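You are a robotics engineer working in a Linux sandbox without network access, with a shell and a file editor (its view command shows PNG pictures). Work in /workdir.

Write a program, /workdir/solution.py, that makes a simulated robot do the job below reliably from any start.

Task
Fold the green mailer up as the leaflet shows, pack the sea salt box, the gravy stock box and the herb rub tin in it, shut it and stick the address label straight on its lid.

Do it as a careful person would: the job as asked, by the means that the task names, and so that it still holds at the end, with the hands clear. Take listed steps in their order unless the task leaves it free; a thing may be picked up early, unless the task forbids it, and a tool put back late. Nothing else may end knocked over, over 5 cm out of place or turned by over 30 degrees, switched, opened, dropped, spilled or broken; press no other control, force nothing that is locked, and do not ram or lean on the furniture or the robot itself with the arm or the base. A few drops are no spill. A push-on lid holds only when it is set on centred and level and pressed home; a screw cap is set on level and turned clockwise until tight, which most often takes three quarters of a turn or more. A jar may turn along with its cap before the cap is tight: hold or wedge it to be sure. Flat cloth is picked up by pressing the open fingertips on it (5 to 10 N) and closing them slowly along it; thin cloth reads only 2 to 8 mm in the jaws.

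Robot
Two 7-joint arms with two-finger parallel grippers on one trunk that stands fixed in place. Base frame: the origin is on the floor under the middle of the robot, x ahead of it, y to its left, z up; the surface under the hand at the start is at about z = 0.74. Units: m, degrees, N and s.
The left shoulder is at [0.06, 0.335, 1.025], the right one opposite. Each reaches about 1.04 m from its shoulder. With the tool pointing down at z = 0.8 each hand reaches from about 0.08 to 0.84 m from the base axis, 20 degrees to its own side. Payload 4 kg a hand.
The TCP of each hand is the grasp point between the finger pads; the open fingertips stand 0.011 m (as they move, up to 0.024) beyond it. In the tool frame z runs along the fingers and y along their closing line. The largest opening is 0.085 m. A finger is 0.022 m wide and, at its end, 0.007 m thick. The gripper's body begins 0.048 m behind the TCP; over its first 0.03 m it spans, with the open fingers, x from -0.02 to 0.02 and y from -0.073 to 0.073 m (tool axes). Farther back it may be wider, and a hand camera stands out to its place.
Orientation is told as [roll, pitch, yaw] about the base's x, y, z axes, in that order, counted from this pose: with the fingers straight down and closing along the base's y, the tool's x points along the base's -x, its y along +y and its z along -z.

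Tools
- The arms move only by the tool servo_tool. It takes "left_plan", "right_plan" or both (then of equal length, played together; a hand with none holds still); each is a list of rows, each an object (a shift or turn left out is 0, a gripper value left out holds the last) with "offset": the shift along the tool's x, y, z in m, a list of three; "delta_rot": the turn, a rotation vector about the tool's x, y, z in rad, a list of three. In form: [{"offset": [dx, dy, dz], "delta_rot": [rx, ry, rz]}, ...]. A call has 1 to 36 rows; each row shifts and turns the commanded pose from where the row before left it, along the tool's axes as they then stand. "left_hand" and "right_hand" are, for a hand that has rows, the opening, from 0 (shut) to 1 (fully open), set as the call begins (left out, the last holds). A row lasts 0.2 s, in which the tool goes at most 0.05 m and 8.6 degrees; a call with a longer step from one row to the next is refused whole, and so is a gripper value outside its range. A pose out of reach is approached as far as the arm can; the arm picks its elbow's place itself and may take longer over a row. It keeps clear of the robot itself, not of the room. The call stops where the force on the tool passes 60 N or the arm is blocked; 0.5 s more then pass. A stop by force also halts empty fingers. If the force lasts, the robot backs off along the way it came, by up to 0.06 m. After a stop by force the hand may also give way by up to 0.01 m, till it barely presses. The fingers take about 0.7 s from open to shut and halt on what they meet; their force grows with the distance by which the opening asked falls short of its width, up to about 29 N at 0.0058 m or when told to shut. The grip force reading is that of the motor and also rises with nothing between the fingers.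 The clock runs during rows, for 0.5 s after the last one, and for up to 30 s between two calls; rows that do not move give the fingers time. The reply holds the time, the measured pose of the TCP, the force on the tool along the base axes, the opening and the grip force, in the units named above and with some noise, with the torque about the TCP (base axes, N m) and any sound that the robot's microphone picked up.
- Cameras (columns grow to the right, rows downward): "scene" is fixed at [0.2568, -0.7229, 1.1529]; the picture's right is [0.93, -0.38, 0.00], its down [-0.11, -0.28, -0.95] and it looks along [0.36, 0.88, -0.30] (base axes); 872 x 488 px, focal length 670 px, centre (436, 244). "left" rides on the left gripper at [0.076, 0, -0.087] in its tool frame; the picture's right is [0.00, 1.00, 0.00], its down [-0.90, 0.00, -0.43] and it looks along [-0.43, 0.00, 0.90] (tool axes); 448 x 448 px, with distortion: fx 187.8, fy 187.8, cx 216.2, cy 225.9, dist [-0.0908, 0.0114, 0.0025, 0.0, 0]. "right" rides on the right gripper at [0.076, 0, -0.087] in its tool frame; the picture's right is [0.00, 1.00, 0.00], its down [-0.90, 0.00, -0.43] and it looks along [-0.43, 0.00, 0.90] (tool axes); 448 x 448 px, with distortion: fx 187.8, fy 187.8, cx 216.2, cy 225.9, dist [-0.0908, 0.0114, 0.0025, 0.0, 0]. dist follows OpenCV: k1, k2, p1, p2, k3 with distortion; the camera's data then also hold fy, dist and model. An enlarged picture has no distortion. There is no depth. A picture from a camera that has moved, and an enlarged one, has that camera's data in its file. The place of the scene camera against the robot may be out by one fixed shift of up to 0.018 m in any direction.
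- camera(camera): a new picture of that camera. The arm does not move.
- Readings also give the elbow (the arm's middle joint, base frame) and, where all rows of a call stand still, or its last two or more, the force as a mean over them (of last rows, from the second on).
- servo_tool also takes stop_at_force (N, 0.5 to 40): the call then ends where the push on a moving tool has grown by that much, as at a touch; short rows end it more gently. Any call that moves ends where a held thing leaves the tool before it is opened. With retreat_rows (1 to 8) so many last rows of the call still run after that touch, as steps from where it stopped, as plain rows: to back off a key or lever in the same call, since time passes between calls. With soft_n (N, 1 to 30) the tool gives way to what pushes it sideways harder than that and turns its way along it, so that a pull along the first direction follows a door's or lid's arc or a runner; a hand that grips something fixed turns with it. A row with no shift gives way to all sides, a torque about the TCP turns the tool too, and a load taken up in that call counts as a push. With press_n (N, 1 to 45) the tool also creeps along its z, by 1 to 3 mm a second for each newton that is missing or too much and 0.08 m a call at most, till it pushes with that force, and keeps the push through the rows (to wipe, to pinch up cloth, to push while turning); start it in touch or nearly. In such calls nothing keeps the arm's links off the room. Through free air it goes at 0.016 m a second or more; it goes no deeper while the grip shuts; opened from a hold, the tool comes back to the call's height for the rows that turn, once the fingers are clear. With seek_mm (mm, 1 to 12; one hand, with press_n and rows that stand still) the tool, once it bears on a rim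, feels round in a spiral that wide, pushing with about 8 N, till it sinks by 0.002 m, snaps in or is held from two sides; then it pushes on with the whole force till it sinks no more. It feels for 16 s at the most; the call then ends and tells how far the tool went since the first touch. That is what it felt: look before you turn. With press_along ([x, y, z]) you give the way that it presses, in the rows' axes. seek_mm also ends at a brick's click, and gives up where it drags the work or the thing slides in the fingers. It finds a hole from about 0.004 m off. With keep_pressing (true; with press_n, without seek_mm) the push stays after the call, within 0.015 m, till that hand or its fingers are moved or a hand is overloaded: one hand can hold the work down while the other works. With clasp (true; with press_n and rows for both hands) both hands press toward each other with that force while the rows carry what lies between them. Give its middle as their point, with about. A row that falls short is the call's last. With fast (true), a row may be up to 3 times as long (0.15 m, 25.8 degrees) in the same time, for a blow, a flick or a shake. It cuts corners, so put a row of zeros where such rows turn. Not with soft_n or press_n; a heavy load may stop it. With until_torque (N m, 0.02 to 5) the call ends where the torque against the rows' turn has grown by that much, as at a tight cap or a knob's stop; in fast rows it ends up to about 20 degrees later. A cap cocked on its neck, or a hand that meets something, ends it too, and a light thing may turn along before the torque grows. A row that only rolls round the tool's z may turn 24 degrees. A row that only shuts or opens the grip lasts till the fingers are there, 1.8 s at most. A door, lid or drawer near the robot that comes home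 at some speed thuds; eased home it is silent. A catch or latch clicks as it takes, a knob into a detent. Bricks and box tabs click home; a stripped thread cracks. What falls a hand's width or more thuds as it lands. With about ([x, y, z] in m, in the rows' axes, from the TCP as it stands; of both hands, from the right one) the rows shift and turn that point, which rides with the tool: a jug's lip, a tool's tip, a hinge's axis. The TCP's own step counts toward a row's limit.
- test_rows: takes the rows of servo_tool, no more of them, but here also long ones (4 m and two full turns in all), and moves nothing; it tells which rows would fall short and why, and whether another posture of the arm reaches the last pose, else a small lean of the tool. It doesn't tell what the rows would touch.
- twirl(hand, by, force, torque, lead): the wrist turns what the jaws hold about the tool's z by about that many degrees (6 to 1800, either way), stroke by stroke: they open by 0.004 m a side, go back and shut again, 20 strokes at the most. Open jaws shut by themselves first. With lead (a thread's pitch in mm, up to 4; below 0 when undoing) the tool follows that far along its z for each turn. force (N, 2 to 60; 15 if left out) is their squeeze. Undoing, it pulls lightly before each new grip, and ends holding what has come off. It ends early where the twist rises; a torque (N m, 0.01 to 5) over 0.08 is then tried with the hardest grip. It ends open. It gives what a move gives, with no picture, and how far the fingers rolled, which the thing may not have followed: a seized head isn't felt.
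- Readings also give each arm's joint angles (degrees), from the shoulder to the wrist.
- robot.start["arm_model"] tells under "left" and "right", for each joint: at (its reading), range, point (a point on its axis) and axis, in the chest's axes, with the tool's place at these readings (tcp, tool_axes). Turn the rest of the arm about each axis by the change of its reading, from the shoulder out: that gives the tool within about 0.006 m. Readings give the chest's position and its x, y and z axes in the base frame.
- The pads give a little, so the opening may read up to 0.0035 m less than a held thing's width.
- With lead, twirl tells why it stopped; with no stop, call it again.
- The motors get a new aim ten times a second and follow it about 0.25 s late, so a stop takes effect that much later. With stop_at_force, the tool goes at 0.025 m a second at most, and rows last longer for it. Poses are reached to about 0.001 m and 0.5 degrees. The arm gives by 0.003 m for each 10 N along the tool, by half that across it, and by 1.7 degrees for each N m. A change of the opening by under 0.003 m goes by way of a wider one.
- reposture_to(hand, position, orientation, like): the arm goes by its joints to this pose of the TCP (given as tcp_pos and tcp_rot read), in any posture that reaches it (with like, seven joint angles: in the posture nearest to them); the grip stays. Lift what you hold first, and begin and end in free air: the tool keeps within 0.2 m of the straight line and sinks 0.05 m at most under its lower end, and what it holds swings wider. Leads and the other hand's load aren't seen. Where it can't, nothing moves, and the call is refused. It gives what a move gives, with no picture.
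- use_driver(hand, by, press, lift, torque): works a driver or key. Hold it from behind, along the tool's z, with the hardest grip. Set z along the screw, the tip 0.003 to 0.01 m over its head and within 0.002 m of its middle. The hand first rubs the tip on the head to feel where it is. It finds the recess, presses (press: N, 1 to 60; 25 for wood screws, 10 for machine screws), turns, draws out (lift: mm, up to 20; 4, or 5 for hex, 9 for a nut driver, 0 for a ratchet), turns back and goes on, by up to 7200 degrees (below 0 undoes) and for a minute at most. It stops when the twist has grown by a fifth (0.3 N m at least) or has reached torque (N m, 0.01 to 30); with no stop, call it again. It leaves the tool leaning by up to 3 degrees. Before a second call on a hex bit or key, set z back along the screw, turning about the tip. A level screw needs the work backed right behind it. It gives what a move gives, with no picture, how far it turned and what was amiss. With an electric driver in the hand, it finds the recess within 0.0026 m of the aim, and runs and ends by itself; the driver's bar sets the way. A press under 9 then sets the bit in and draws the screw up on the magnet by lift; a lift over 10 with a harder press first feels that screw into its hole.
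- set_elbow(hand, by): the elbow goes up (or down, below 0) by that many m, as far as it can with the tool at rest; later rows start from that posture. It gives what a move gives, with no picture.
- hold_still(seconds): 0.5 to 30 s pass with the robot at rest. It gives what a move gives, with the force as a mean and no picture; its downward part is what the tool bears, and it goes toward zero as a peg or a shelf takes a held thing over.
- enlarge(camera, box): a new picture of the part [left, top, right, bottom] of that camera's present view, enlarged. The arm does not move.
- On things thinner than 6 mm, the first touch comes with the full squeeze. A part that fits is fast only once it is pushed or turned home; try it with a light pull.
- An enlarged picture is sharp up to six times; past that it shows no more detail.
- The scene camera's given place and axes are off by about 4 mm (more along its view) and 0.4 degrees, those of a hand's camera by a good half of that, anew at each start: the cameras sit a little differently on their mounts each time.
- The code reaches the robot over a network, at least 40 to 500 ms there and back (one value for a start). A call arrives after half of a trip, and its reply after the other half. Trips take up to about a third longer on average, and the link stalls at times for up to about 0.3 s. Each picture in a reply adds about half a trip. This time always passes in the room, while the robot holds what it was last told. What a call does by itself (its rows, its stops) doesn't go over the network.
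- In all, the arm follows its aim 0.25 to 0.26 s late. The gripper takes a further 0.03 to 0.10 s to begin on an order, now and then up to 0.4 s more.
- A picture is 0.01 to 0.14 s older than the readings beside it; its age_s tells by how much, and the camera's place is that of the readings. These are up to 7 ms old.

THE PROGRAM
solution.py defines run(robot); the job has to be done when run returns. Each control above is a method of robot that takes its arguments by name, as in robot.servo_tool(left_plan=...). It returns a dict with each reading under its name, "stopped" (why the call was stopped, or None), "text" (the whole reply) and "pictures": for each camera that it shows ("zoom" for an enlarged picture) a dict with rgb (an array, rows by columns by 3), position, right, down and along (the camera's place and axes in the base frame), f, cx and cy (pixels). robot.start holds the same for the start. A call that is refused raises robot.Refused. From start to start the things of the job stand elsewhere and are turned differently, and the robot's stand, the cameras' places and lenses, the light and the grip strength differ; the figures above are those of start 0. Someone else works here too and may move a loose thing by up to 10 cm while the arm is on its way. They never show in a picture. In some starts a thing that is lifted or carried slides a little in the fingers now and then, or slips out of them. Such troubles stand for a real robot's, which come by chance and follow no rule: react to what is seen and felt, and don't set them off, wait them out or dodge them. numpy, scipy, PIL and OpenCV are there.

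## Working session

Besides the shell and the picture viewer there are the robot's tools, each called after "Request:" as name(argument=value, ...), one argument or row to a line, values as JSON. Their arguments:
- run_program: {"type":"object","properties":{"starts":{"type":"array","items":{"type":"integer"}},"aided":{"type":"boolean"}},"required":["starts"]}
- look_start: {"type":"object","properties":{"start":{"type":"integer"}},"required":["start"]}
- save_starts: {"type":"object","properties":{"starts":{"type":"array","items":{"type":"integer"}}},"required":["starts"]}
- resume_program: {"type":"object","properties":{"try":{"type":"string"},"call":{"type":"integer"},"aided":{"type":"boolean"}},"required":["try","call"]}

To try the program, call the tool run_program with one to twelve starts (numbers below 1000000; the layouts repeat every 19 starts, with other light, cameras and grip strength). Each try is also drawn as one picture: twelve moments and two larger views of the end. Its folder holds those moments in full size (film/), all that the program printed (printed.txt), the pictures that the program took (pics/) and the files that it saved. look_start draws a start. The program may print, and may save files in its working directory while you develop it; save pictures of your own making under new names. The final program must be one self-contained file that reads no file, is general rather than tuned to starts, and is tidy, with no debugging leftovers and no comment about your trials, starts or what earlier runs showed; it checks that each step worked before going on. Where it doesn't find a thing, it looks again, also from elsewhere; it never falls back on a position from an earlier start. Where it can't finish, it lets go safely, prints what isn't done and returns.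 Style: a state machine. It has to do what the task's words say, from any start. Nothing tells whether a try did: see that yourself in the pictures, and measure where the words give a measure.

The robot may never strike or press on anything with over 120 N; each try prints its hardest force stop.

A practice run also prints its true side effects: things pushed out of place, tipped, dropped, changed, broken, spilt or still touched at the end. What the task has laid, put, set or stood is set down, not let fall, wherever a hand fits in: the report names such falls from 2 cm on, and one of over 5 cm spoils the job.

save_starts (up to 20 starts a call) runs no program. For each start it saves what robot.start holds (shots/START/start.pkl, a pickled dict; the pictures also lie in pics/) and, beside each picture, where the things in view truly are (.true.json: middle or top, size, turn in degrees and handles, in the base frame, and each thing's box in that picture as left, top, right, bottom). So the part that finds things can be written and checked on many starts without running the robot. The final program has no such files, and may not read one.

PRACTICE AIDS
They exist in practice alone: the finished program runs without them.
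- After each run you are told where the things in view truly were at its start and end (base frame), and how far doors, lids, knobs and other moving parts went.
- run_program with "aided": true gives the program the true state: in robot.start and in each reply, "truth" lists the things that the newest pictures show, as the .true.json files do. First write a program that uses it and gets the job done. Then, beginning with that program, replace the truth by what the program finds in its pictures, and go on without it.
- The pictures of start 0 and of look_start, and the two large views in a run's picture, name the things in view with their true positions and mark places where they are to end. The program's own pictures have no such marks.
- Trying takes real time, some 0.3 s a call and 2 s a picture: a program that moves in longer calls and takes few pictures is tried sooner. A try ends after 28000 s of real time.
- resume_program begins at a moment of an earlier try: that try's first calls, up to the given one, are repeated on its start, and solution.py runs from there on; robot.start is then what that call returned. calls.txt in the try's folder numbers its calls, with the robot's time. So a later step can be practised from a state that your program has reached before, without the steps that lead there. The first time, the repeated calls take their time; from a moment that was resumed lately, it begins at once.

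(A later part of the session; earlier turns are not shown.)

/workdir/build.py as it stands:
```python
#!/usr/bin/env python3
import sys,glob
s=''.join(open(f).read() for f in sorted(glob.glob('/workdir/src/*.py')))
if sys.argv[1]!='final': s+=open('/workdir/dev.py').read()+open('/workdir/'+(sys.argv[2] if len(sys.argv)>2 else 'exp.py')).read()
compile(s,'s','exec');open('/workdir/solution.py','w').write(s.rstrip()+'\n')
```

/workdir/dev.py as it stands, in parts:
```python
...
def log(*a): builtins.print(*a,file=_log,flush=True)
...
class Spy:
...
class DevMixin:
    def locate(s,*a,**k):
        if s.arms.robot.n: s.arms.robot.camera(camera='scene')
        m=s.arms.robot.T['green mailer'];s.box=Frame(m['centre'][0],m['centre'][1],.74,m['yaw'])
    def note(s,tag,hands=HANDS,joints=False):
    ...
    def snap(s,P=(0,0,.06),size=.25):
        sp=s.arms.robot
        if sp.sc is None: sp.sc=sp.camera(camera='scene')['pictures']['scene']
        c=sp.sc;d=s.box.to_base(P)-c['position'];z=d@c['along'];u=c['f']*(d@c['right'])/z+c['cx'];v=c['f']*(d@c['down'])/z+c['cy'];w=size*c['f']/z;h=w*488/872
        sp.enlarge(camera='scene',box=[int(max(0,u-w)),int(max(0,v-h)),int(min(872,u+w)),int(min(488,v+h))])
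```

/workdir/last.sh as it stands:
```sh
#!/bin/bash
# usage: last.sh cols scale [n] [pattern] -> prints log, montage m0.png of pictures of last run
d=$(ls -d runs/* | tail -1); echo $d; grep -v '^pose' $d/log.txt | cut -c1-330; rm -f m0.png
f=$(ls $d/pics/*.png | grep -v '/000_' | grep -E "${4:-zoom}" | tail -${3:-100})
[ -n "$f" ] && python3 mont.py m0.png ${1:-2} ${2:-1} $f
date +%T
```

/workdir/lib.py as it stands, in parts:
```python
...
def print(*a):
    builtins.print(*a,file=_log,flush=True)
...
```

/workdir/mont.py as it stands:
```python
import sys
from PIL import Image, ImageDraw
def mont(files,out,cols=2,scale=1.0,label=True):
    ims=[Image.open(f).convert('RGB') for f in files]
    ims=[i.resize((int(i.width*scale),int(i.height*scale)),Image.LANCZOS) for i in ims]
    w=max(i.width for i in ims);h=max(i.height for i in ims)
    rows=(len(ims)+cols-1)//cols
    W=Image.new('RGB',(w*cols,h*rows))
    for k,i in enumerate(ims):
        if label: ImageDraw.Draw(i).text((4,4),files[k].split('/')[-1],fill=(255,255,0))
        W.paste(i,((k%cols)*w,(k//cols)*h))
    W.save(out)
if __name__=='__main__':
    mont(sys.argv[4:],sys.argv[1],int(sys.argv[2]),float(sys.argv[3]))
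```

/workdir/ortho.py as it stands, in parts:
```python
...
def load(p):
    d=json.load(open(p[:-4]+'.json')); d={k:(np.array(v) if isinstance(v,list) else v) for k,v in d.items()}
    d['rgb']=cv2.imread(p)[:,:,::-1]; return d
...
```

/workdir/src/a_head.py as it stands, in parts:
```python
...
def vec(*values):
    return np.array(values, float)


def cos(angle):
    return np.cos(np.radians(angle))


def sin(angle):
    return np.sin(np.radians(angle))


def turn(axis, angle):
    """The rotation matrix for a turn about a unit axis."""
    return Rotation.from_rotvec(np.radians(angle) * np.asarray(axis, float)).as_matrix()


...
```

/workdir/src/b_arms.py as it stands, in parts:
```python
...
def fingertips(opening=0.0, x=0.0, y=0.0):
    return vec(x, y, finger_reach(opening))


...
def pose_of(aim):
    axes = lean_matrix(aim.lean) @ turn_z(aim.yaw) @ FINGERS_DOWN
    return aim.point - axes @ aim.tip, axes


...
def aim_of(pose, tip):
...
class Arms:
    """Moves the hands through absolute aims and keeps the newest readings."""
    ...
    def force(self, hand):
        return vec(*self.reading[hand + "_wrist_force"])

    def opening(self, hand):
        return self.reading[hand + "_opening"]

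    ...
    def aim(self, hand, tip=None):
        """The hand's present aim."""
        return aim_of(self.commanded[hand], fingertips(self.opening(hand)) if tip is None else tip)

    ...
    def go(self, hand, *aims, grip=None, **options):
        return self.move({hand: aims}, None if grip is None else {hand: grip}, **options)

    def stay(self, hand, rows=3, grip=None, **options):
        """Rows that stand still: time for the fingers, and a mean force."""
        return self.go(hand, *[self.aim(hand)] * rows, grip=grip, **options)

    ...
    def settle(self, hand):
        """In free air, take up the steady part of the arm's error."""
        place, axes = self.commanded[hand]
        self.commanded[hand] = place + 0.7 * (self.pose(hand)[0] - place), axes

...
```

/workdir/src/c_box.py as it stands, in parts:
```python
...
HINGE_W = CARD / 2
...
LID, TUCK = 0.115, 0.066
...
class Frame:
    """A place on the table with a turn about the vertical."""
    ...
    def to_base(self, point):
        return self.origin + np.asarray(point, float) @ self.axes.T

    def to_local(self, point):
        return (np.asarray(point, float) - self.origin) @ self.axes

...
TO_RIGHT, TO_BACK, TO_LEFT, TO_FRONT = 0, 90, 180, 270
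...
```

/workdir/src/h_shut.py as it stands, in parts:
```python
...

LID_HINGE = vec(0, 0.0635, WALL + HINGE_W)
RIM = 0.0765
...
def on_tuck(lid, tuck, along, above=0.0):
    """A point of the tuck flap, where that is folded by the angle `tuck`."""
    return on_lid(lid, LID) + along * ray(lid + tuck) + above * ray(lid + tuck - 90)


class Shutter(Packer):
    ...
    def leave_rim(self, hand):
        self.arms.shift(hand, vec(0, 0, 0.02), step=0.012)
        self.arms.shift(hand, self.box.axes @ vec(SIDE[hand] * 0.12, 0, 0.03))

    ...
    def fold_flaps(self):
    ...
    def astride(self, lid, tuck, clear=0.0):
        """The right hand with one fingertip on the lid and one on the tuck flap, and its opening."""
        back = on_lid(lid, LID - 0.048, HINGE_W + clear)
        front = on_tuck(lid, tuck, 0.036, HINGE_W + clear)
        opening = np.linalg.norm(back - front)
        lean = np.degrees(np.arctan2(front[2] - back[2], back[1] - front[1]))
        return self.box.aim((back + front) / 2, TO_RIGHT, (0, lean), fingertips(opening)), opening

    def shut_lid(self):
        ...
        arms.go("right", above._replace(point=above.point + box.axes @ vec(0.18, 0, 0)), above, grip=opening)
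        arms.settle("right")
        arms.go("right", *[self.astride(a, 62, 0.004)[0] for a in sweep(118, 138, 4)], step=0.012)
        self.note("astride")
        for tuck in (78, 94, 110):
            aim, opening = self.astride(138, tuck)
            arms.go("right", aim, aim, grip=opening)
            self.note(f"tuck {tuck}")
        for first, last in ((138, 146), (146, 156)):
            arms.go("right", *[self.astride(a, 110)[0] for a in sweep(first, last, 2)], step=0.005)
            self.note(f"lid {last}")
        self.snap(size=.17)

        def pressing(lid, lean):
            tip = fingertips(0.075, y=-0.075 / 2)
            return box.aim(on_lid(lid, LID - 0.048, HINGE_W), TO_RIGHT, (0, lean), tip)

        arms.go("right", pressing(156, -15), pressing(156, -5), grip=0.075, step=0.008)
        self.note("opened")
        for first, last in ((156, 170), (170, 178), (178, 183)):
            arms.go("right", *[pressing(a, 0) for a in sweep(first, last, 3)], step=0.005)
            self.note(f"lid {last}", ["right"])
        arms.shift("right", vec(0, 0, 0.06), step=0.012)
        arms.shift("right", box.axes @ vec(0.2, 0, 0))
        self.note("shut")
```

View /workdir/m0.png

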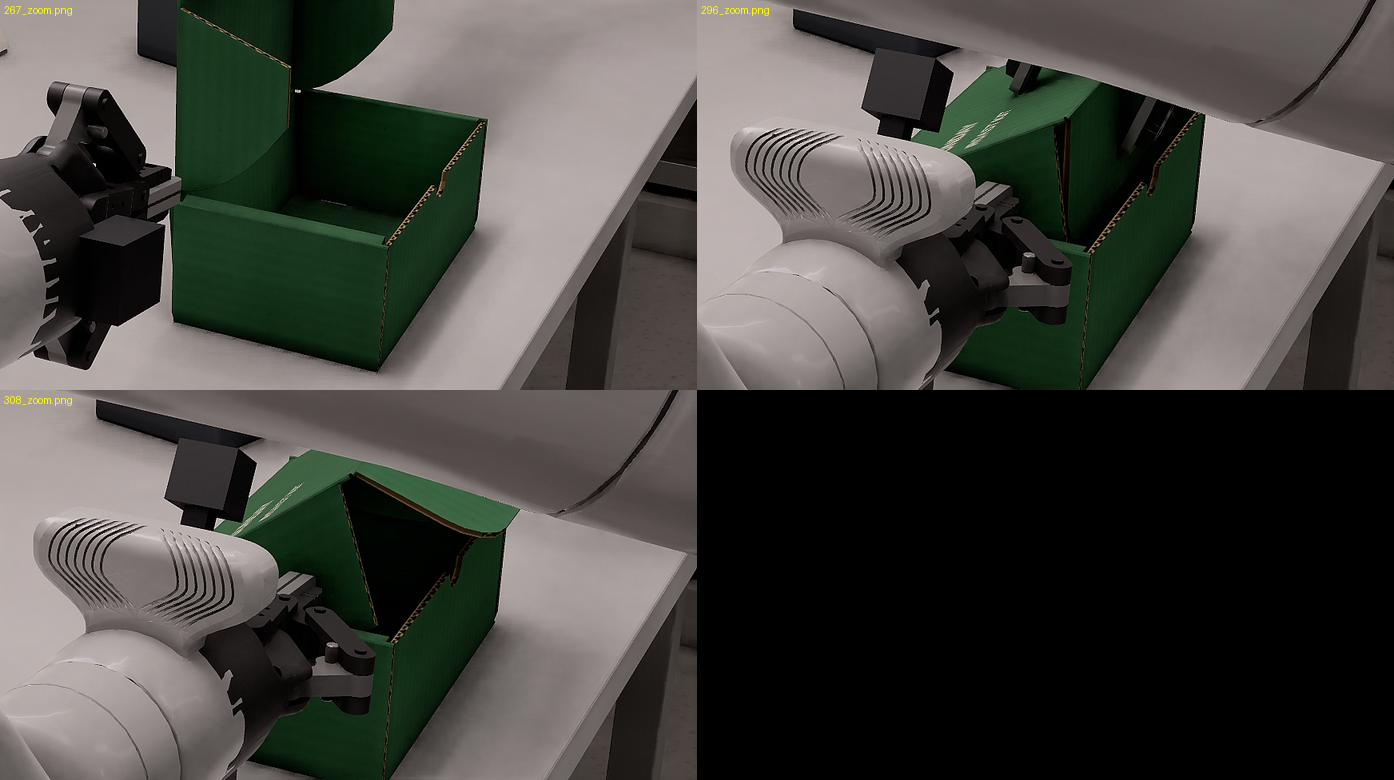

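```bash
cd /workdir
python3 - <<'E'
s=open('src/h_shut.py').read()
s=s.replace("front = on_tuck(lid, tuck, 0.036, HINGE_W + clear)","front = on_tuck(lid, tuck, np.interp(tuck, [62, 110], [0.036, 0.025]), HINGE_W + clear)")
s=s.replace("((138, 146), (146, 156))","((138, 150), (150, 158), (158, 165))")
s=s.replace("pressing(156, -15), pressing(156, -5)","pressing(165, -15), pressing(165, -5)").replace("((156, 170), (170, 178), (178, 183))","((165, 172), (172, 179), (179, 184))")
s=s.replace("LID_HINGE = vec(0, 0.0635,","LID_HINGE = vec(0, 0.062,")
open('src/h_shut.py','w').write(s)
E
cat > exp.py <<'E'
HIDE='lbe lfe rbe rfe lo ro li ri lt rt'.split()
class D(DevMixin,Shutter): pass
def run(robot):
    global LOOK
    d=D(Arms(Spy(robot)));a=d.arms;sp=a.robot;sp.camera(camera='scene');d.locate()
    try:
        t=sp.T['address label'];fr=Frame(*t['centre'],t['yaw'])
        a.go('right',fr.aim((0,-.03,.07),TO_FRONT,(0,0)),grip=.085);sp.enlarge(camera='right',box=[70,100,370,400])
        a.go('right',fr.aim((0,-.12,.04),TO_FRONT,(0,-30)),fr.aim((0.0,-.13,-.0),TO_FRONT,(0,-35)));sp.enlarge(camera='right',box=[70,50,370,350])
        c=sp.camera(camera='scene')['pictures']['scene'];sp.enlarge(camera='scene',box=[450,160,595,241])
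        a.go('right',d.box.aim((.24,-.02,.12),TO_FRONT))
        LOOK=False
        d.fold_flaps();d.locate();LOOK=True;d.shut_lid();d.leave_rim('left');sp.hold_still(seconds=5);d.note('later');d.snap(size=.17)
        a.go('right',d.box.aim((0,0,.16),TO_FRONT),grip=.085);sp.enlarge(camera='right',box=[70,50,370,350])
    except Trouble as e: log('TROUBLE',e);d.snap();d.note('end',joints=True)
E
./build.py dev
```

```text
(no output)
```

Request:
resume_program(
  try="runs/042_start4",
  call=190,
  aided=true,
)

```text
start 4: the program ran to its end; ended at 459 s after 86 calls; force stops 0; side effects: none; picture: runs/046_start4/film.png
truly, at the start (base frame, m): green mailer middle [0.52, 0.013, 0.741], turned -88.0 degrees; sea salt box middle [0.458, 0.334, 0.749], turned -66.0 degrees; green mailer inside top [0.524, 0.013, 0.743], turned -88.0 degrees; gravy stock box middle [0.584, 0.317, 0.748], turned -162.0 degrees; herb rub tin middle [0.677, 0.42, 0.749], turned -176.0 degrees; address label middle [0.627, -0.317, 0.815], turned -104.0 degrees; green mailer right wall top middle [0.527, -0.162, 0.741], turned to 0.0 degrees (shut 90.0, open 0.0); green mailer right outer wall middle [0.526, -0.122, 0.741], turned to -0.0 degrees (shut 90.0, open 0.0); green mailer right inner wall middle [0.529, -0.201, 0.741], turned to 0.0 degrees (shut 90.0, open 0.0); green mailer right front ear middle [0.431, -0.112, 0.741], turned to -0.0 degrees (shut 90.0, open 0.0); green mailer right back ear middle [0.619, -0.104, 0.741], turned to 0.0 degrees (shut 90.0, open 0.0); label feeder middle [0.663, -0.326, 0.777], turned -104.0 degrees; green mailer front wall middle [0.425, 0.009, 0.741], turned to -0.0 degrees (shut 90.0, open 0.0); green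 mailer back wall middle [0.616, 0.017, 0.741], turned to -0.0 degrees (shut 90.0, open 0.0); green mailer right lid wing middle [0.714, -0.093, 0.741], turned to 0.0 degrees (shut 90.0, open 0.0); green mailer left inner wall middle [0.511, 0.227, 0.741], turned to 0.0 degrees (shut 90.0, open 0.0)
truly, at the end (base frame, m): green mailer middle [0.449, -0.005, 0.741], turned -89.0 degrees; sea salt box middle [0.458, 0.334, 0.749], turned -66.0 degrees; green mailer inside top [0.453, -0.005, 0.743], turned -89.0 degrees; gravy stock box middle [0.584, 0.317, 0.748], turned -162.0 degrees; herb rub tin middle [0.677, 0.42, 0.749], turned -176.0 degrees; address label middle [0.627, -0.317, 0.815], turned -104.0 degrees; green mailer lid middle [0.45, -0.005, 0.812], turned to 91.2 degrees (shut 90.0, open 0.0); green mailer left wall top middle [0.447, 0.09, 0.816], turned to 73.2 degrees (shut 90.0, open 0.0); green mailer right wall top middle [0.452, -0.1, 0.815], turned to 81.1 degrees (shut 90.0, open 0.0); green mailer back wall middle [0.508, -0.004, 0.778], turned to 91.0 degrees (shut 90.0, open 0.0); green mailer tuck flap middle [0.393, -0.006, 0.777], turned to 88.4 degrees (shut 90.0, open 0.0); green mailer front wall middle [0.39, -0.007, 0.778], turned to 89.2 degrees (shut 90.0, open 0.0); green mailer left lid wing middle [0.449, 0.082, 0.785], turned to 89.2 degrees (shut 90.0, open 0.0); green mailer right lid wing middle [0.453, -0.093, 0.785], turned to 89.2 degrees (shut 90.0, open 0.0); green mailer left inner wall middle [0.447, 0.086, 0.78], turned to 106.0 degrees (shut 90.0, open 0.0); green mailer left outer wall middle [0.447, 0.093, 0.778], turned to 89.8 degrees (shut 90.0, open 0.0)
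truly, parts that move: green mailer right wall top turns from 90 (shut) to 0 (open) degrees: 0 at the start, 0 to 81.1 on the way, 81.1 at the end; green mailer right outer wall turns from 90 (shut) to 0 (open) degrees: -0 at the start, -0 to 90.3 on the way, 89.7 at the end; green mailer right inner wall turns from 90 (shut) to 0 (open) degrees: 0 at the start, 0 to 98.5 on the way, 98.3 at the end; green mailer right front ear turns from 90 (shut) to 0 (open) degrees: -0 at the start, -0 to 90 on the way, 89.5 at the end; green mailer right back ear turns from 90 (shut) to 0 (open) degrees: 0 at the start, 0 to 90 on the way, 89.5 at the end; green mailer front wall turns from 90 (shut) to 0 (open) degrees: -0 at the start, -0 to 90.1 on the way, 89.2 at the end; green mailer back wall turns from 90 (shut) to 0 (open) degrees: -0 at the start, -0 to 91 on the way, 91 at the end; green mailer right lid wing turns from 90 (shut) to 0 (open) degrees: 0 at the start, 0 to 172 on the way, 89.2 at the end
```

```bash
cd /workdir && ./last.sh 3 .6 | tail -20
```

```text
rim held #39 t402 l[-93,-13,87] F[-4.1,1.6,14.1] o0 r[61,38,207] F[0.3,0.4,8.0] o3 box[0,0,1] y1 t0 B=86 F=90 L=4 T~56 lw=87 rw=89
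lid 115 #41 t404 l[-92,-13,87] F[-2.9,1.0,14.1] o0 r[61,-18,186] F[3.3,1.6,2.6] o3 box[2,-2,2] y-1 t0 B~86 F=90 L=19 T~56 lw=87 rw=89
lid 125 #43 t406 l[-92,-13,87] F[-2.9,0.9,13.4] o0 r[61,-36,170] F[3.5,0.5,2.4] o3 box[2,-2,2] y-1 t0 B~86 F~90 L=29 T~56 lw=88 rw=89
lid 145 #45 t408 l[-92,-13,87] F[-2.2,1.8,12.5] o0 r[61,-60,132] F[6.3,-2.1,3.4] o3 box[2,-2,2] y0 t0 B~86 F~90 L~29 T=71 lw=89 rw=89
let go #49 t413 l[-92,-13,88] F[-2.6,1.0,13.2] o0 r[211,-26,178] F[0.7,0.3,-0.4] o22 box[2,-2,1] y0 t0 B=91 F=90 L=24 T~57 lw=88 rw=89
astride #52 t421 l[-92,-13,88] F[-1.8,0.6,13.3] o0 r[1,-22,135] F[-0.2,-0.9,0.9] o78 box[2,-2,1] y0 t0 B~91 F=90 L=41 T=69 lw=89 rw=89
tuck 78 #54 t422 l[-92,-13,88] F[-1.5,1.7,12.6] o0 r[1,-19,128] F[-0.4,-1.4,1.6] o66 box[2,-2,1] y0 t0 B~91 F=90 L=42 T=86 lw=89 rw=89
   >> 55 stopped in row 2 (right hand): the held thing left the tool; the commanded pose is now the measured one
tuck 94 #58 t426 l[-92,-13,88] F[-0.3,1.7,15.7] o0 r[1,-15,125] F[2.7,-2.8,3.1] o57 box[2,-1,1] y0 t0 B~91 F=90 L=43 T=101 lw=89 rw=89
tuck 110 #60 t427 l[-92,-13,88] F[-0.0,2.2,15.2] o0 r[1,-9,126] F[2.1,-2.0,3.7] o48 box[2,-2,1] y0 t0 B~91 F=90 L=40 T=117 lw=89 rw=89
lid 150 #62 t429 l[-92,-13,88] F[0.8,2.3,16.1] o0 r[0,-18,110] F[1.7,-0.7,2.5] o48 box[2,-1,1] y0 t0 B~91 F=90 L=53 T=118 lw=89 rw=89
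lid 158 #64 t431 l[-92,-13,88] F[-0.5,2.0,15.0] o0 r[0,-22,100] F[1.4,-1.3,4.3] o48 box[2,-1,1] y0 t0 B~91 F=90 L=61 T=119 lw=89 rw=89
lid 165 #66 t433 l[-92,-13,88] F[0.1,2.0,15.1] o0 r[0,-24,88] F[2.1,-4.9,6.8] o48 box[2,-1,1] y0 t0 B~91 F=90 L=69 T=119 lw=89 rw=89
opened #70 t434 l[-92,-14,88] F[0.1,1.4,15.6] o0 r[1,-38,91] F[0.4,-0.1,3.6] o75 box[2,-2,1] y-1 t0 B~91 F=90 L=70 T=104 lw=89 rw=89
lid 172 #72 t436 r[0,-41,87] F[0.9,0.7,2.5] o75 box[2,-2,1] y-1 t0 B~91 F=90 L=78 T=100 lw=89 rw=89
lid 179 #74 t438 r[0,-42,79] F[0.9,0.8,4.8] o75 box[2,-2,1] y-1 t0 B~91 F=90 L=86 T=94 lw=89 rw=89
lid 184 #76 t439 r[0,-42,74] F[1.1,0.2,3.4] o75 box[2,-2,1] y-1 t0 B~91 F=89 L=91 T=88 lw=89 rw=89
shut #79 t443 l[-92,-14,88] F[-0.2,1.6,15.4] o0 r[200,-43,129] F[0.2,0.2,0.7] o75 box[2,-3,1] y-1 t0 B=91 F=89 L=91 T=88 lw=89 rw~89
later #83 t445 l[-214,-12,128] F[1.0,-0.2,-0.2] o0 r[199,-43,129] F[-0.3,-0.3,-1.2] o75 box[2,-3,1] y-1 t0 B~91 F~89 L=91 T~88 lw=89 rw=89
19:37:32
```

View /workdir/m0.png

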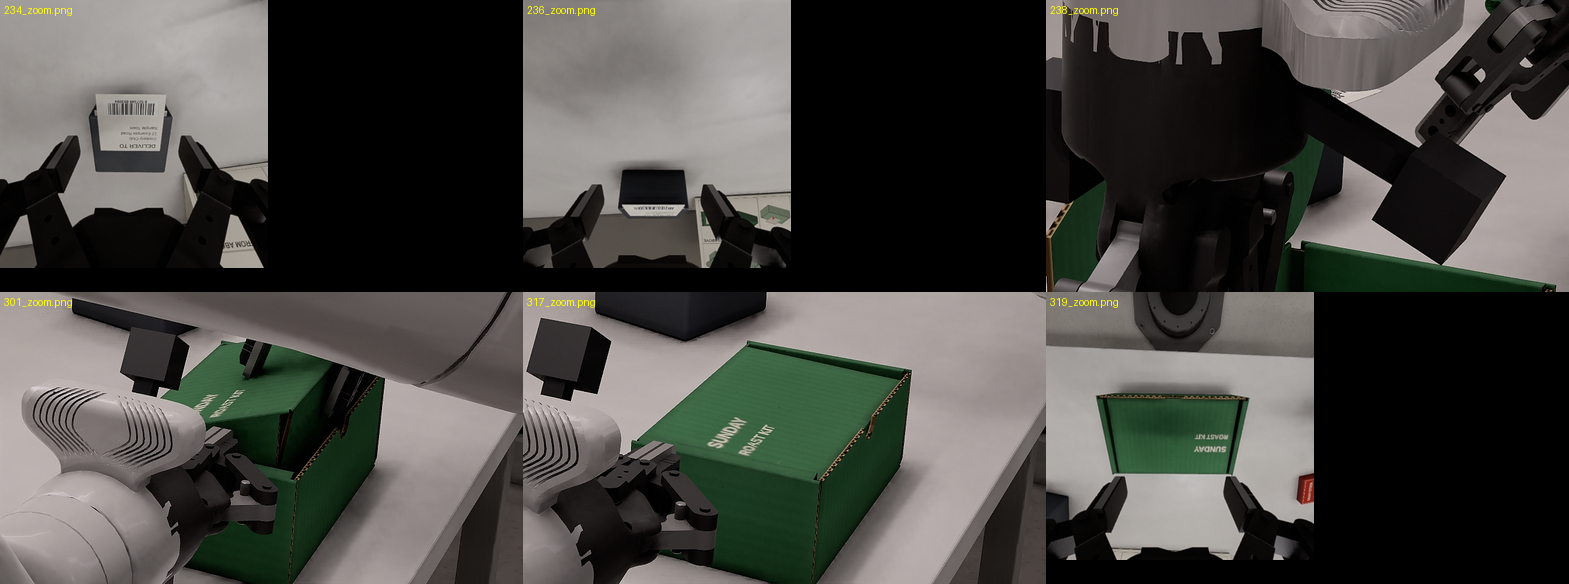

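```bash
cd /workdir
python3 - <<'E'
import cv2,glob,json,numpy as np
a=cv2.imread('runs/046_start4/pics/234_zoom.png');b=cv2.imread('runs/046_start4/pics/236_zoom.png');c=cv2.imread('runs/046_start4/pics/319_zoom.png');print(a.shape)
z=lambda i,x,y:cv2.resize(i[y:y+180,x:x+180],None,fx=3,fy=3,interpolation=cv2.INTER_CUBIC)
cv2.imwrite('m1.png',np.hstack([z(a,130,130),z(b,130,240)]))
for n in range(19):
    T={}
    for f in glob.glob(f'shots/{n}/pics/*.true.json'):
        for t in json.load(open(f))['things']: T[t['name']]=t
    l=T.get('address label');m=T['green mailer']
    if not l: print(n,'no label');continue
    out=[]
    for al in (0,30,45,60,75,90):
        y=np.radians(l['yaw']);u=np.array([np.cos(y),np.sin(y),0]);v=np.array([-np.sin(y),np.cos(y),0])
        p=np.array(l['centre'])+(.035 if al else 0)*u-.035*v;a_=np.radians(al)
        w=p+.333*(u*np.sin(a_)-v*np.cos(a_));out.append(round(np.linalg.norm(w-[.06,-.335,1.025]),2))
    print(n,l['centre'],l['yaw'],out,'| box',m['centre'][:2],m['yaw'])
E
tail -8 runs/046_start4/calls.txt
```

```text
(448, 448, 3)
0 [0.693, -0.25, 0.815] -96.0 [np.float64(0.36), np.float64(0.37), np.float64(0.43), np.float64(0.5), np.float64(0.58), np.float64(0.66)] | box [0.474, 0.119] -81.0
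1 [0.599, -0.37, 0.815] -56.0 [np.float64(0.4), np.float64(0.58), np.float64(0.66), np.float64(0.72), np.float64(0.78), np.float64(0.83)] | box [0.569, 0.026] -122.0
2 [0.637, -0.264, 0.815] -84.0 [np.float64(0.3), np.float64(0.38), np.float64(0.46), np.float64(0.54), np.float64(0.61), np.float64(0.69)] | box [0.391, 0.046] -69.0
3 [0.587, -0.286, 0.815] -96.0 [np.float64(0.28), np.float64(0.3), np.float64(0.37), np.float64(0.44), np.float64(0.52), np.float64(0.59)] | box [0.528, 0.033] -89.0
4 [0.627, -0.317, 0.815] -104.0 [np.float64(0.32), np.float64(0.31), np.float64(0.37), np.float64(0.44), np.float64(0.51), np.float64(0.59)] | box [0.52, 0.013] -88.0
5 [0.494, -0.283, 0.815] -63.0 [np.float64(0.26), np.float64(0.42), np.float64(0.49), np.float64(0.56), np.float64(0.62), np.float64(0.67)] | box [0.585, 0.111] 117.0
6 [0.479, -0.437, 0.815] -88.0 [np.float64(0.24), np.float64(0.39), np.float64(0.46), np.float64(0.53), np.float64(0.6), np.float64(0.65)] | box [0.518, 0.023] -107.0
7 [0.526, -0.335, 0.815] -71.0 [np.float64(0.27), np.float64(0.43), np.float64(0.5), np.float64(0.57), np.float64(0.64), np.float64(0.69)] | box [0.537, 0.071] 154.0
8 [0.745, -0.177, 0.815] -54.0 [np.float64(0.44), np.float64(0.61), np.float64(0.7), np.float64(0.77), np.float64(0.85), np.float64(0.91)] | box [0.543, 0.122] -84.0
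9 [0.471, -0.339, 0.815] -102.0 [np.float64(0.23), np.float64(0.25), np.float64(0.31), np.float64(0.38), np.float64(0.45), np.float64(0.51)] | box [0.529, 0.019] -128.0
10 [0.499, -0.379, 0.815] -67.0 [np.float64(0.3), np.float64(0.47), np.float64(0.54), np.float64(0.6), np.float64(0.66), np.float64(0.71)] | box [0.435, 0.092] -123.0
11 [0.649, -0.319, 0.815] -121.0 [np.float64(0.4), np.float64(0.3), np.float64(0.31), np.float64(0.36), np.float64(0.43), np.float64(0.51)] | box [0.465, -0.044] -71.0
12 [0.571, -0.269, 0.815] -95.0 [np.float64(0.27), np.float64(0.29), np.float64(0.35), np.float64(0.42), np.float64(0.5), np.float64(0.57)] | box [0.532, 0.039] -48.0
13 [0.596, -0.207, 0.815] -67.0 [np.float64(0.29), np.float64(0.42), np.float64(0.5), np.float64(0.58), np.float64(0.65), np.float64(0.72)] | box [0.424, 0.156] -104.0
14 [0.58, -0.266, 0.815] -85.0 [np.float64(0.26), np.float64(0.34), np.float64(0.41), np.float64(0.49), np.float64(0.56), np.float64(0.63)] | box [0.437, 0.085] -84.0
15 [0.647, -0.315, 0.815] -107.0 [np.float64(0.34), np.float64(0.31), np.float64(0.36), np.float64(0.43), np.float64(0.51), np.float64(0.59)] | box [0.491, 0.055] -78.0
16 [0.551, -0.327, 0.815] -123.0 [np.float64(0.35), np.float64(0.24), np.float64(0.25), np.float64(0.3), np.float64(0.36), np.float64(0.44)] | box [0.518, 0.01] -94.0
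17 [0.591, -0.462, 0.815] -80.0 [np.float64(0.33), np.float64(0.5), np.float64(0.58), np.float64(0.65), np.float64(0.72), np.float64(0.78)] | box [0.431, -0.027] -106.0
18 [0.554, -0.369, 0.815] -98.0 [np.float64(0.25), np.float64(0.32), np.float64(0.39), np.float64(0.46), np.float64(0.54), np.float64(0.6)] | box [0.43, 0.027] -79.0
269 442.8 s camera
270 443.8 s servo_tool
271 445.2 s servo_tool
272 450.8 s hold_still
273 450.9 s camera
274 451.0 s enlarge
275 458.5 s servo_tool
276 458.6 s enlarge
```

View /workdir/m1.png

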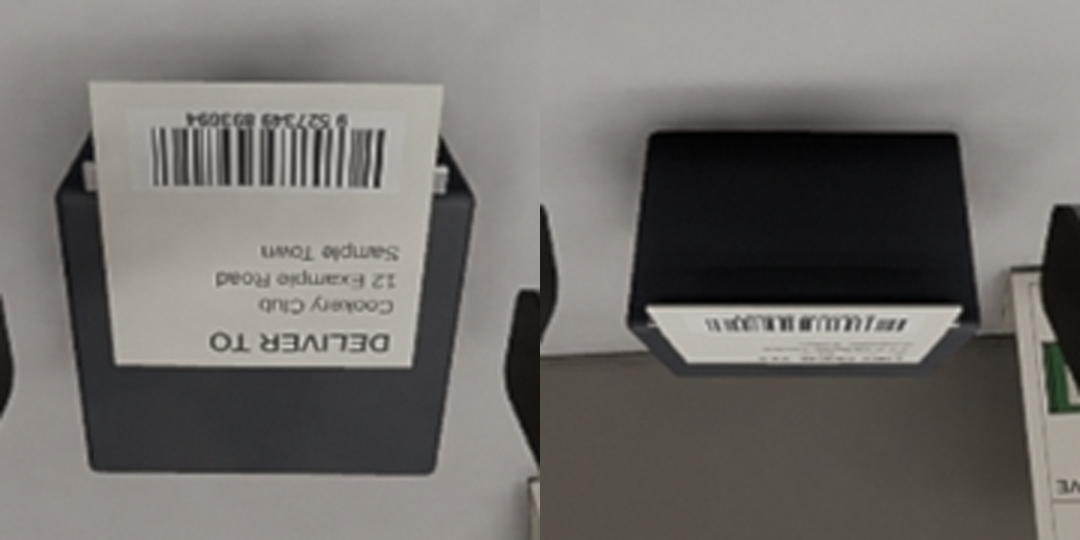

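```bash
cd /workdir && cat > exp.py <<'E'
HIDE='lbe lfe rbe rfe lo ro li ri lt rt lw rw F B'.split()
class D(DevMixin,Shutter): pass
def run(robot):
    d=D(Arms(Spy(robot)));a=d.arms;sp=a.robot;sp.camera(camera='scene');d.locate();b=d.box
    def lab(tag,cam='scene'):
        sp.camera(camera=cam);t=sp.T['address label'];log(tag,sp.n,'address label' in sp.fresh,t['centre'],(b.to_local(t['centre'])*1e3).round(),t['size'],round(t['yaw']-b.yaw),t['tilt'],t['foot_top_z'],a.force('right'),a.opening('right'))
    try:
        a.go('left',b.aim((-.24,-.1,.2),TO_LEFT))
        t=sp.T['address label'];fr=Frame(*t['centre'],t['yaw']);al=55
        def hold(f,p,tilt=0):
            aim=f.aim((0,0,0),al,90*vec(sin(al),-cos(al)))
            pl,ax=pose_of(aim);R=turn(f.axes[:,0],-tilt)
            return aim_of((f.to_base(p)-R@ax@fingertips(),R@ax),fingertips())
        back=vec(sin(al),-cos(al),0);g=vec(.002,-.037,0)
        a.go('right',hold(fr,g+.06*back+vec(0,0,.06)),hold(fr,g+.04*back),grip=.016);a.settle('right')
        a.go('right',hold(fr,g),step=.015);lab('at');d.snap(b.to_local(fr.origin),.1)
        a.stay('right',3,grip=0);lab('grip')
        for p in ((0,-.01,.005),(0,-.03,.015),(0,-.05,.05)):
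            a.go('right',*[hold(fr,g+p)]*3,step=.008);lab('peel');d.snap(b.to_local(fr.origin),.12)
        a.go('right',hold(b,g+vec(.03,.003,.15)),step=.025);lab('over');d.snap((0.03,0,.12),.12)
        a.go('left',b.aim((-.03,0,.23),TO_LEFT,(-10,0)),grip=.085);lab('over','left');sp.enlarge(camera='left',box=[100,80,330,310])
    except Trouble as e: log('TROUBLE',e);d.snap();d.note('end',joints=True)
E
./build.py dev
```

```text
(no output)
```

Request:
resume_program(
  try="runs/046_start4",
  call=273,
  aided=true,
)

```text
start 4: the program ran to its end; ended at 476 s after 24 calls; force stops 0; side effects: kit label is still touched; picture: runs/047_start4/film.png
truly, at the start (base frame, m): green mailer middle [0.52, 0.013, 0.741], turned -88.0 degrees; sea salt box middle [0.458, 0.334, 0.749], turned -66.0 degrees; green mailer inside top [0.524, 0.013, 0.743], turned -88.0 degrees; gravy stock box middle [0.584, 0.317, 0.748], turned -162.0 degrees; herb rub tin middle [0.677, 0.42, 0.749], turned -176.0 degrees; address label middle [0.627, -0.317, 0.815], turned -104.0 degrees; green mailer right wall top middle [0.527, -0.162, 0.741], turned to 0.0 degrees (shut 90.0, open 0.0); green mailer right outer wall middle [0.526, -0.122, 0.741], turned to -0.0 degrees (shut 90.0, open 0.0); green mailer right inner wall middle [0.529, -0.201, 0.741], turned to 0.0 degrees (shut 90.0, open 0.0); green mailer right front ear middle [0.431, -0.112, 0.741], turned to -0.0 degrees (shut 90.0, open 0.0); green mailer right back ear middle [0.619, -0.104, 0.741], turned to 0.0 degrees (shut 90.0, open 0.0); label feeder middle [0.663, -0.326, 0.777], turned -104.0 degrees; green mailer front wall middle [0.425, 0.009, 0.741], turned to -0.0 degrees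 (shut 90.0, open 0.0); green mailer back wall middle [0.616, 0.017, 0.741], turned to -0.0 degrees (shut 90.0, open 0.0); green mailer right lid wing middle [0.714, -0.093, 0.741], turned to 0.0 degrees (shut 90.0, open 0.0); green mailer left inner wall middle [0.511, 0.227, 0.741], turned to 0.0 degrees (shut 90.0, open 0.0)
truly, at the end (base frame, m): green mailer middle [0.404, 0.118, 0.741], turned -92.0 degrees; sea salt box middle [0.458, 0.334, 0.749], turned -66.0 degrees; gravy stock box middle [0.584, 0.317, 0.748], turned -162.0 degrees; herb rub tin middle [0.677, 0.42, 0.749], turned -176.0 degrees; address label middle [0.45, -0.043, 0.864], turned -101.0 degrees; label feeder middle [0.458, -0.053, 0.813], turned -101.0 degrees; green mailer right wall top middle [0.401, 0.023, 0.815], turned to 81.1 degrees (shut 90.0, open 0.0); green mailer right outer wall middle [0.401, 0.019, 0.778], turned to 89.7 degrees (shut 90.0, open 0.0); green mailer right lid wing middle [0.403, 0.03, 0.785], turned to 89.2 degrees (shut 90.0, open 0.0); green mailer right inner wall middle [0.401, 0.026, 0.78], turned to 98.3 degrees (shut 90.0, open 0.0); green mailer lid middle [0.404, 0.118, 0.812], turned to 91.1 degrees (shut 90.0, open 0.0); green mailer back wall middle [0.462, 0.116, 0.778], turned to 91.0 degrees (shut 90.0, open 0.0); green mailer tuck flap middle [0.347, 0.12, 0.777], turned to 88.6 degrees (shut 90.0, open 0.0); green mailer front wall middle [0.344, 0.12, 0.778], turned to 89.2 degrees (shut 90.0, open 0.0); green mailer left wall top middle [0.407, 0.213, 0.816], turned to 73.2 degrees (shut 90.0, open 0.0); green mailer left lid wing middle [0.408, 0.205, 0.785], turned to 89.2 degrees (shut 90.0, open 0.0)
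truly, parts that move: green mailer right wall top turns from 90 (shut) to 0 (open) degrees: 0 at the start, 0 to 81.1 on the way, 81.1 at the end; green mailer right outer wall turns from 90 (shut) to 0 (open) degrees: -0 at the start, -0 to 90.3 on the way, 89.7 at the end; green mailer right inner wall turns from 90 (shut) to 0 (open) degrees: 0 at the start, 0 to 98.5 on the way, 98.3 at the end; green mailer right front ear turns from 90 (shut) to 0 (open) degrees: -0 at the start, -0 to 90 on the way, 89.5 at the end; green mailer right back ear turns from 90 (shut) to 0 (open) degrees: 0 at the start, 0 to 90 on the way, 89.5 at the end; green mailer front wall turns from 90 (shut) to 0 (open) degrees: -0 at the start, -0 to 90.1 on the way, 89.2 at the end; green mailer back wall turns from 90 (shut) to 0 (open) degrees: -0 at the start, -0 to 91 on the way, 91 at the end; green mailer right lid wing turns from 90 (shut) to 0 (open) degrees: 0 at the start, 0 to 172 on the way, 89.2 at the end
```

```bash
cd /workdir && ./last.sh 3 .6 | tail -20
```

```text
runs/047_start4
at 6 True [0.627, -0.317, 0.815] [315. 173.  75.] [0.092, 0.092, 0.0] -15 0 [0.814, 0.816] [-0.5  0.1  0.6] 0.0164
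grip 9 True [0.627, -0.317, 0.815] [315. 173.  75.] [0.092, 0.092, 0.0] -15 0 [0.814, 0.816] [-0.2  0.3  1.9] 0.0004
peel 11 True [0.622, -0.316, 0.815] [314. 168.  75.] [0.092, 0.092, 0.0] -15 0 [0.814, 0.816] [ 6.2  0.2 -3.7] 0.0004
peel 14 True [0.601, -0.314, 0.821] [312. 147.  81.] [0.092, 0.092, 0.0] -16 4 [0.818, 0.824] [  3.6  -1.4 -13.9] 0.0007
peel 17 True [0.578, -0.307, 0.846] [304. 124. 106.] [0.092, 0.092, 0.0] -17 22 [0.829, 0.863] [  1.9  -0.3 -17.7] 0.005
over 20 True [0.45, -0.043, 0.863] [ 38.   0. 123.] [0.092, 0.092, 0.0] -12 35 [0.831, 0.896] [  1.1  -2.  -17.4] 0.0042
over 23 True [0.45, -0.043, 0.864] [ 38.   0. 124.] [0.092, 0.092, 0.0] -12 35 [0.831, 0.896] [  0.9  -2.3 -18.2] 0.0044
19:47:31
```

View /workdir/m0.png

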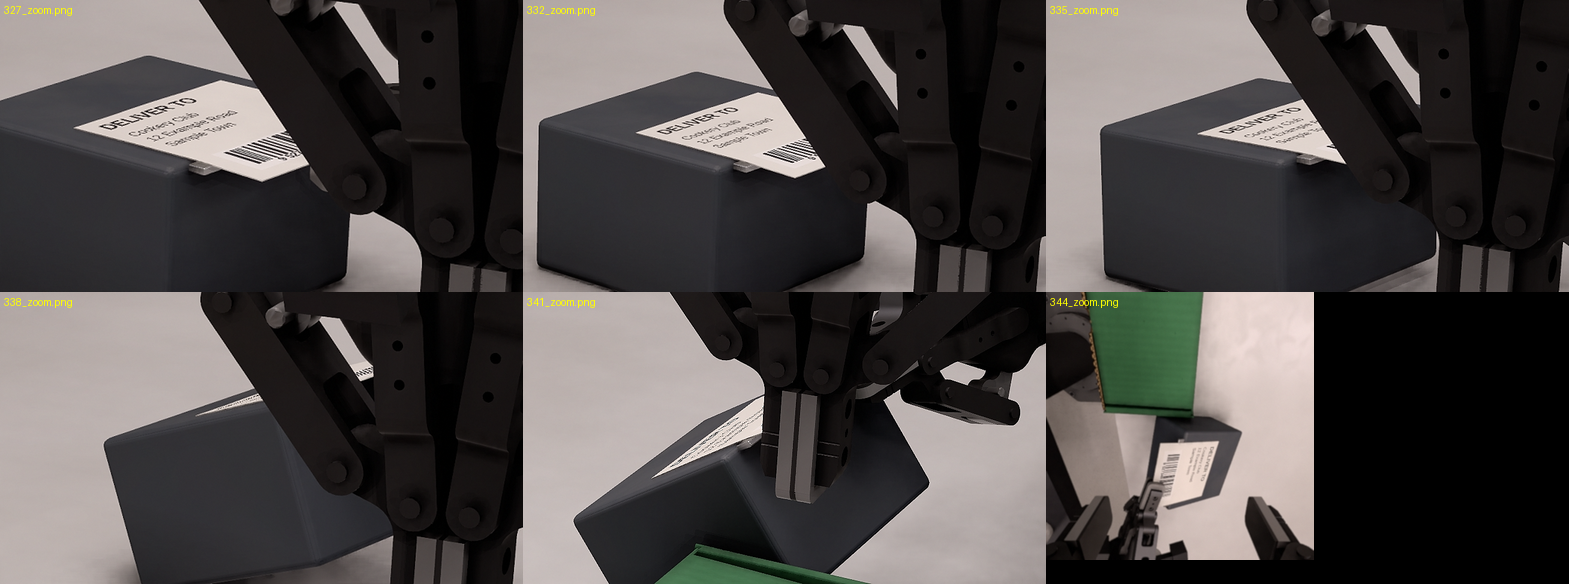

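```bash
cd /workdir && ls runs/047_start4/film runs/047_start4/pics | tail -40; python3 - <<'E'
import cv2,numpy as np
a=cv2.imread('runs/047_start4/pics/344_zoom.png')
cv2.imwrite('m1.png',cv2.resize(a[180:400,100:340],None,fx=4,fy=4,interpolation=cv2.INTER_CUBIC))
E
```

```text
06_451s.png
07_462s.png
08_466s.png
09_468s.png
10_473s.png
11_476s.png

runs/047_start4/pics:
320_scene.json
320_scene.png
321_scene.json
321_scene.png
322_scene.json
322_scene.png
326_scene.json
326_scene.png
327_zoom.json
327_zoom.png
329_scene.json
329_scene.png
331_scene.json
331_scene.png
332_zoom.json
332_zoom.png
334_scene.json
334_scene.png
335_zoom.json
335_zoom.png
337_scene.json
337_scene.png
338_zoom.json
338_zoom.png
340_scene.json
340_scene.png
341_zoom.json
341_zoom.png
343_left.json
343_left.png
344_zoom.json
344_zoom.png
```

View /workdir/m1.png

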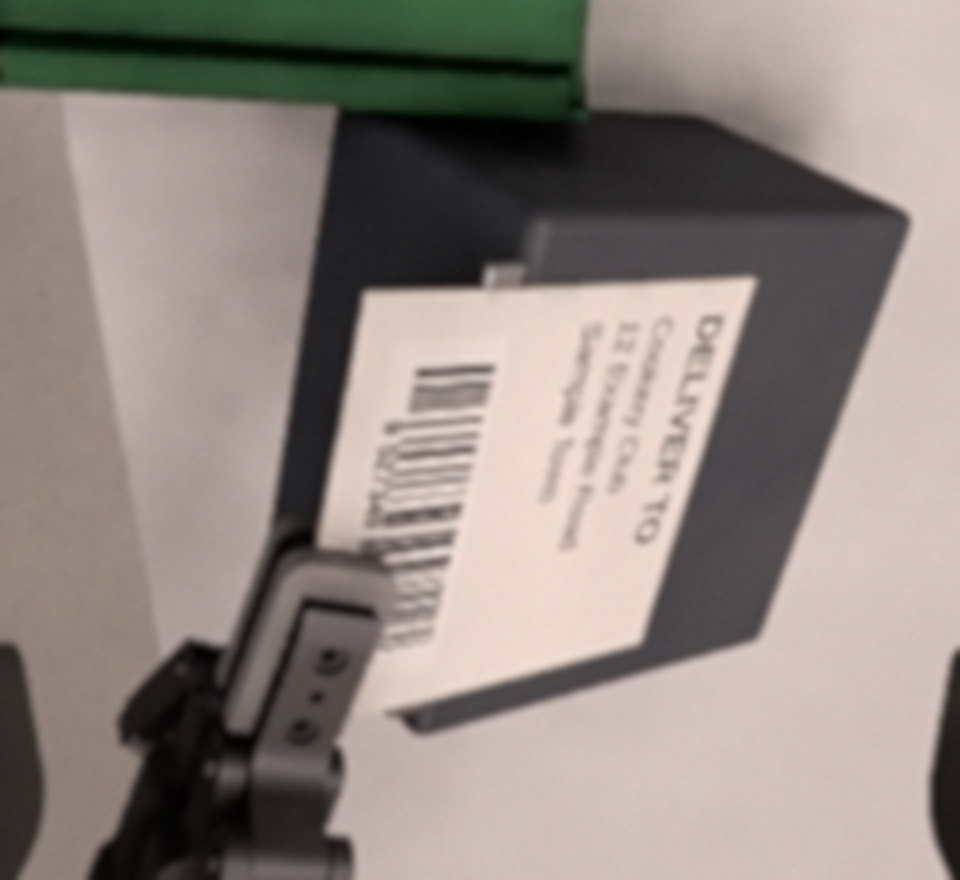

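View /workdir/runs/047_start4/film.png

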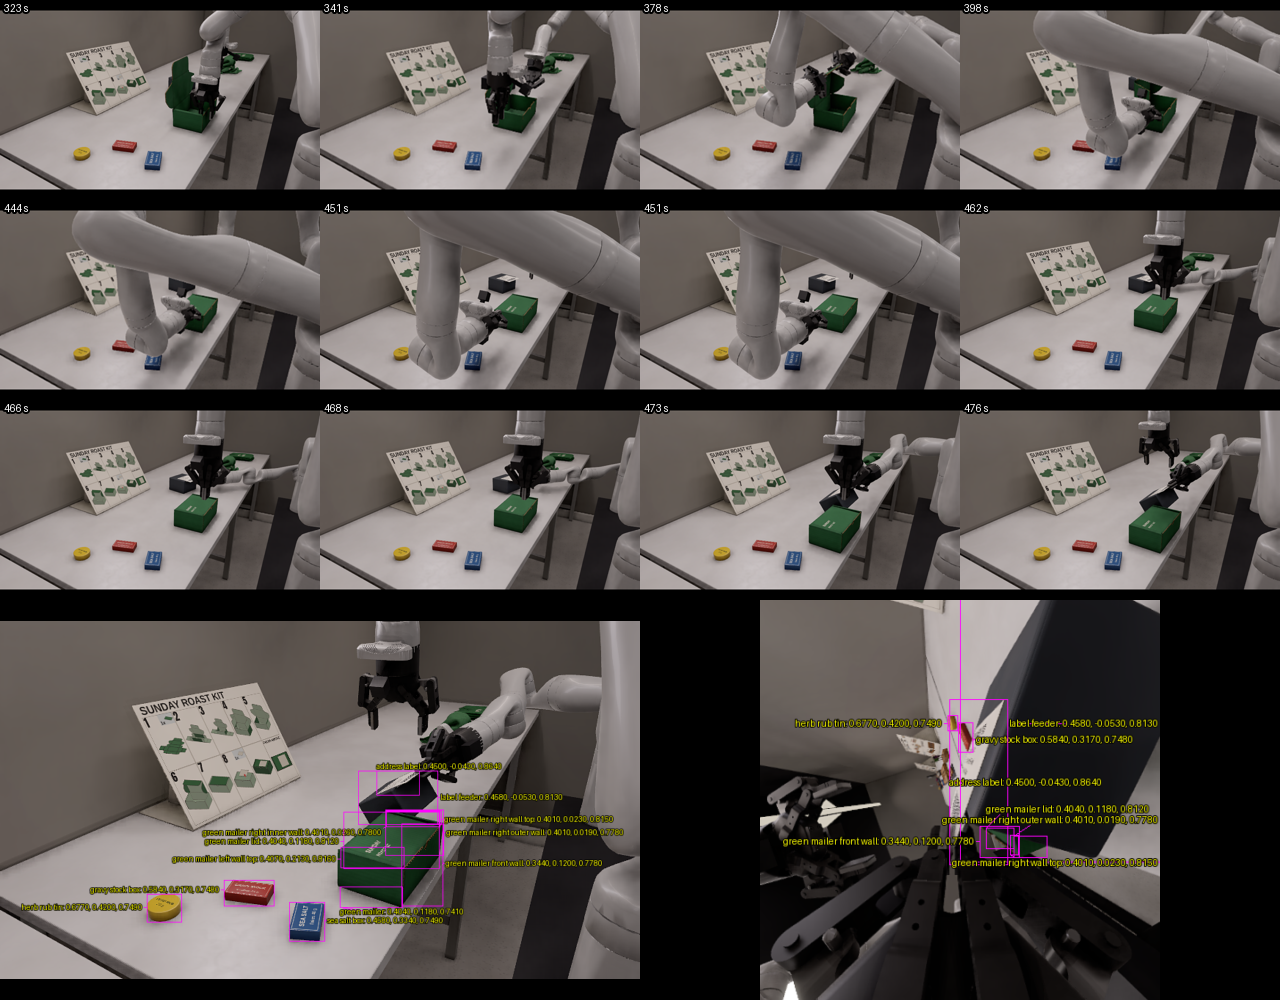

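```bash
cd /workdir
cat > exp.py <<'E'
HIDE='lbe lfe rbe rfe lo ro li ri lt rt lw rw F B'.split()
class D(DevMixin,Shutter): pass
def run(robot):
    d=D(Arms(Spy(robot)));a=d.arms;sp=a.robot;sp.camera(camera='scene');d.locate();b=d.box
    def lab(tag,cam='scene'):
        sp.camera(camera=cam);t=sp.T['address label'];log(tag,sp.n,'address label' in sp.fresh,(fr.to_local(t['centre'])*1e3).round(),t['size'],round(t['yaw']-fr.yaw),t['tilt'],t['foot_top_z'],'F',(a.force('right')@fr.axes).round(1),'T',(vec(*a.reading['right_ft_torque'])@fr.axes).round(2),a.opening('right'),(fr.to_local(sp.T['label feeder']['centre'])*1e3).round())
    try:
        a.go('left',b.aim((-.42,0.05,.25),TO_LEFT))
        t=sp.T['address label'];fr=Frame(*t['centre'],t['yaw']);al=55
        def hold(f,p,tilt=0):
            aim=f.aim((0,0,0),al,90*vec(sin(al),-cos(al)))
            pl,ax=pose_of(aim);R=turn(f.axes[:,0],-tilt)
            return aim_of((f.to_base(p)-R@ax@fingertips(),R@ax),fingertips())
        back=vec(sin(al),-cos(al),0);g=vec(.002,-.038,0)
        a.go('right',hold(fr,g+.06*back+vec(0,0,.06)),hold(fr,g+.04*back),grip=.016);a.settle('right')
        a.go('right',hold(fr,g),step=.015)
        a.stay('right',3,grip=0);lab('grip')
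        def peel(th,p): return hold(fr,vec(.002,-.023+p,0)+(.015+p)*vec(0,-cos(th),sin(th)),th)
        for th,p in ((20,0),(40,0),(60,0),(60,.005),(60,.012),(60,.025),(60,.045),(60,.07),(60,.1)):
            hit=a.go('right',peel(th,p),step=.008,stop_at_force=7);a.stay('right',2);lab(f'peel {th} {p} {hit}');d.snap(b.to_local(fr.origin+[0,0,.02]),.11)
            if np.linalg.norm(a.force('right'))>13: break
    except Trouble as e: log('TROUBLE',e);d.snap();d.note('end',joints=True)
E
./build.py dev
```

```text
(no output)
```

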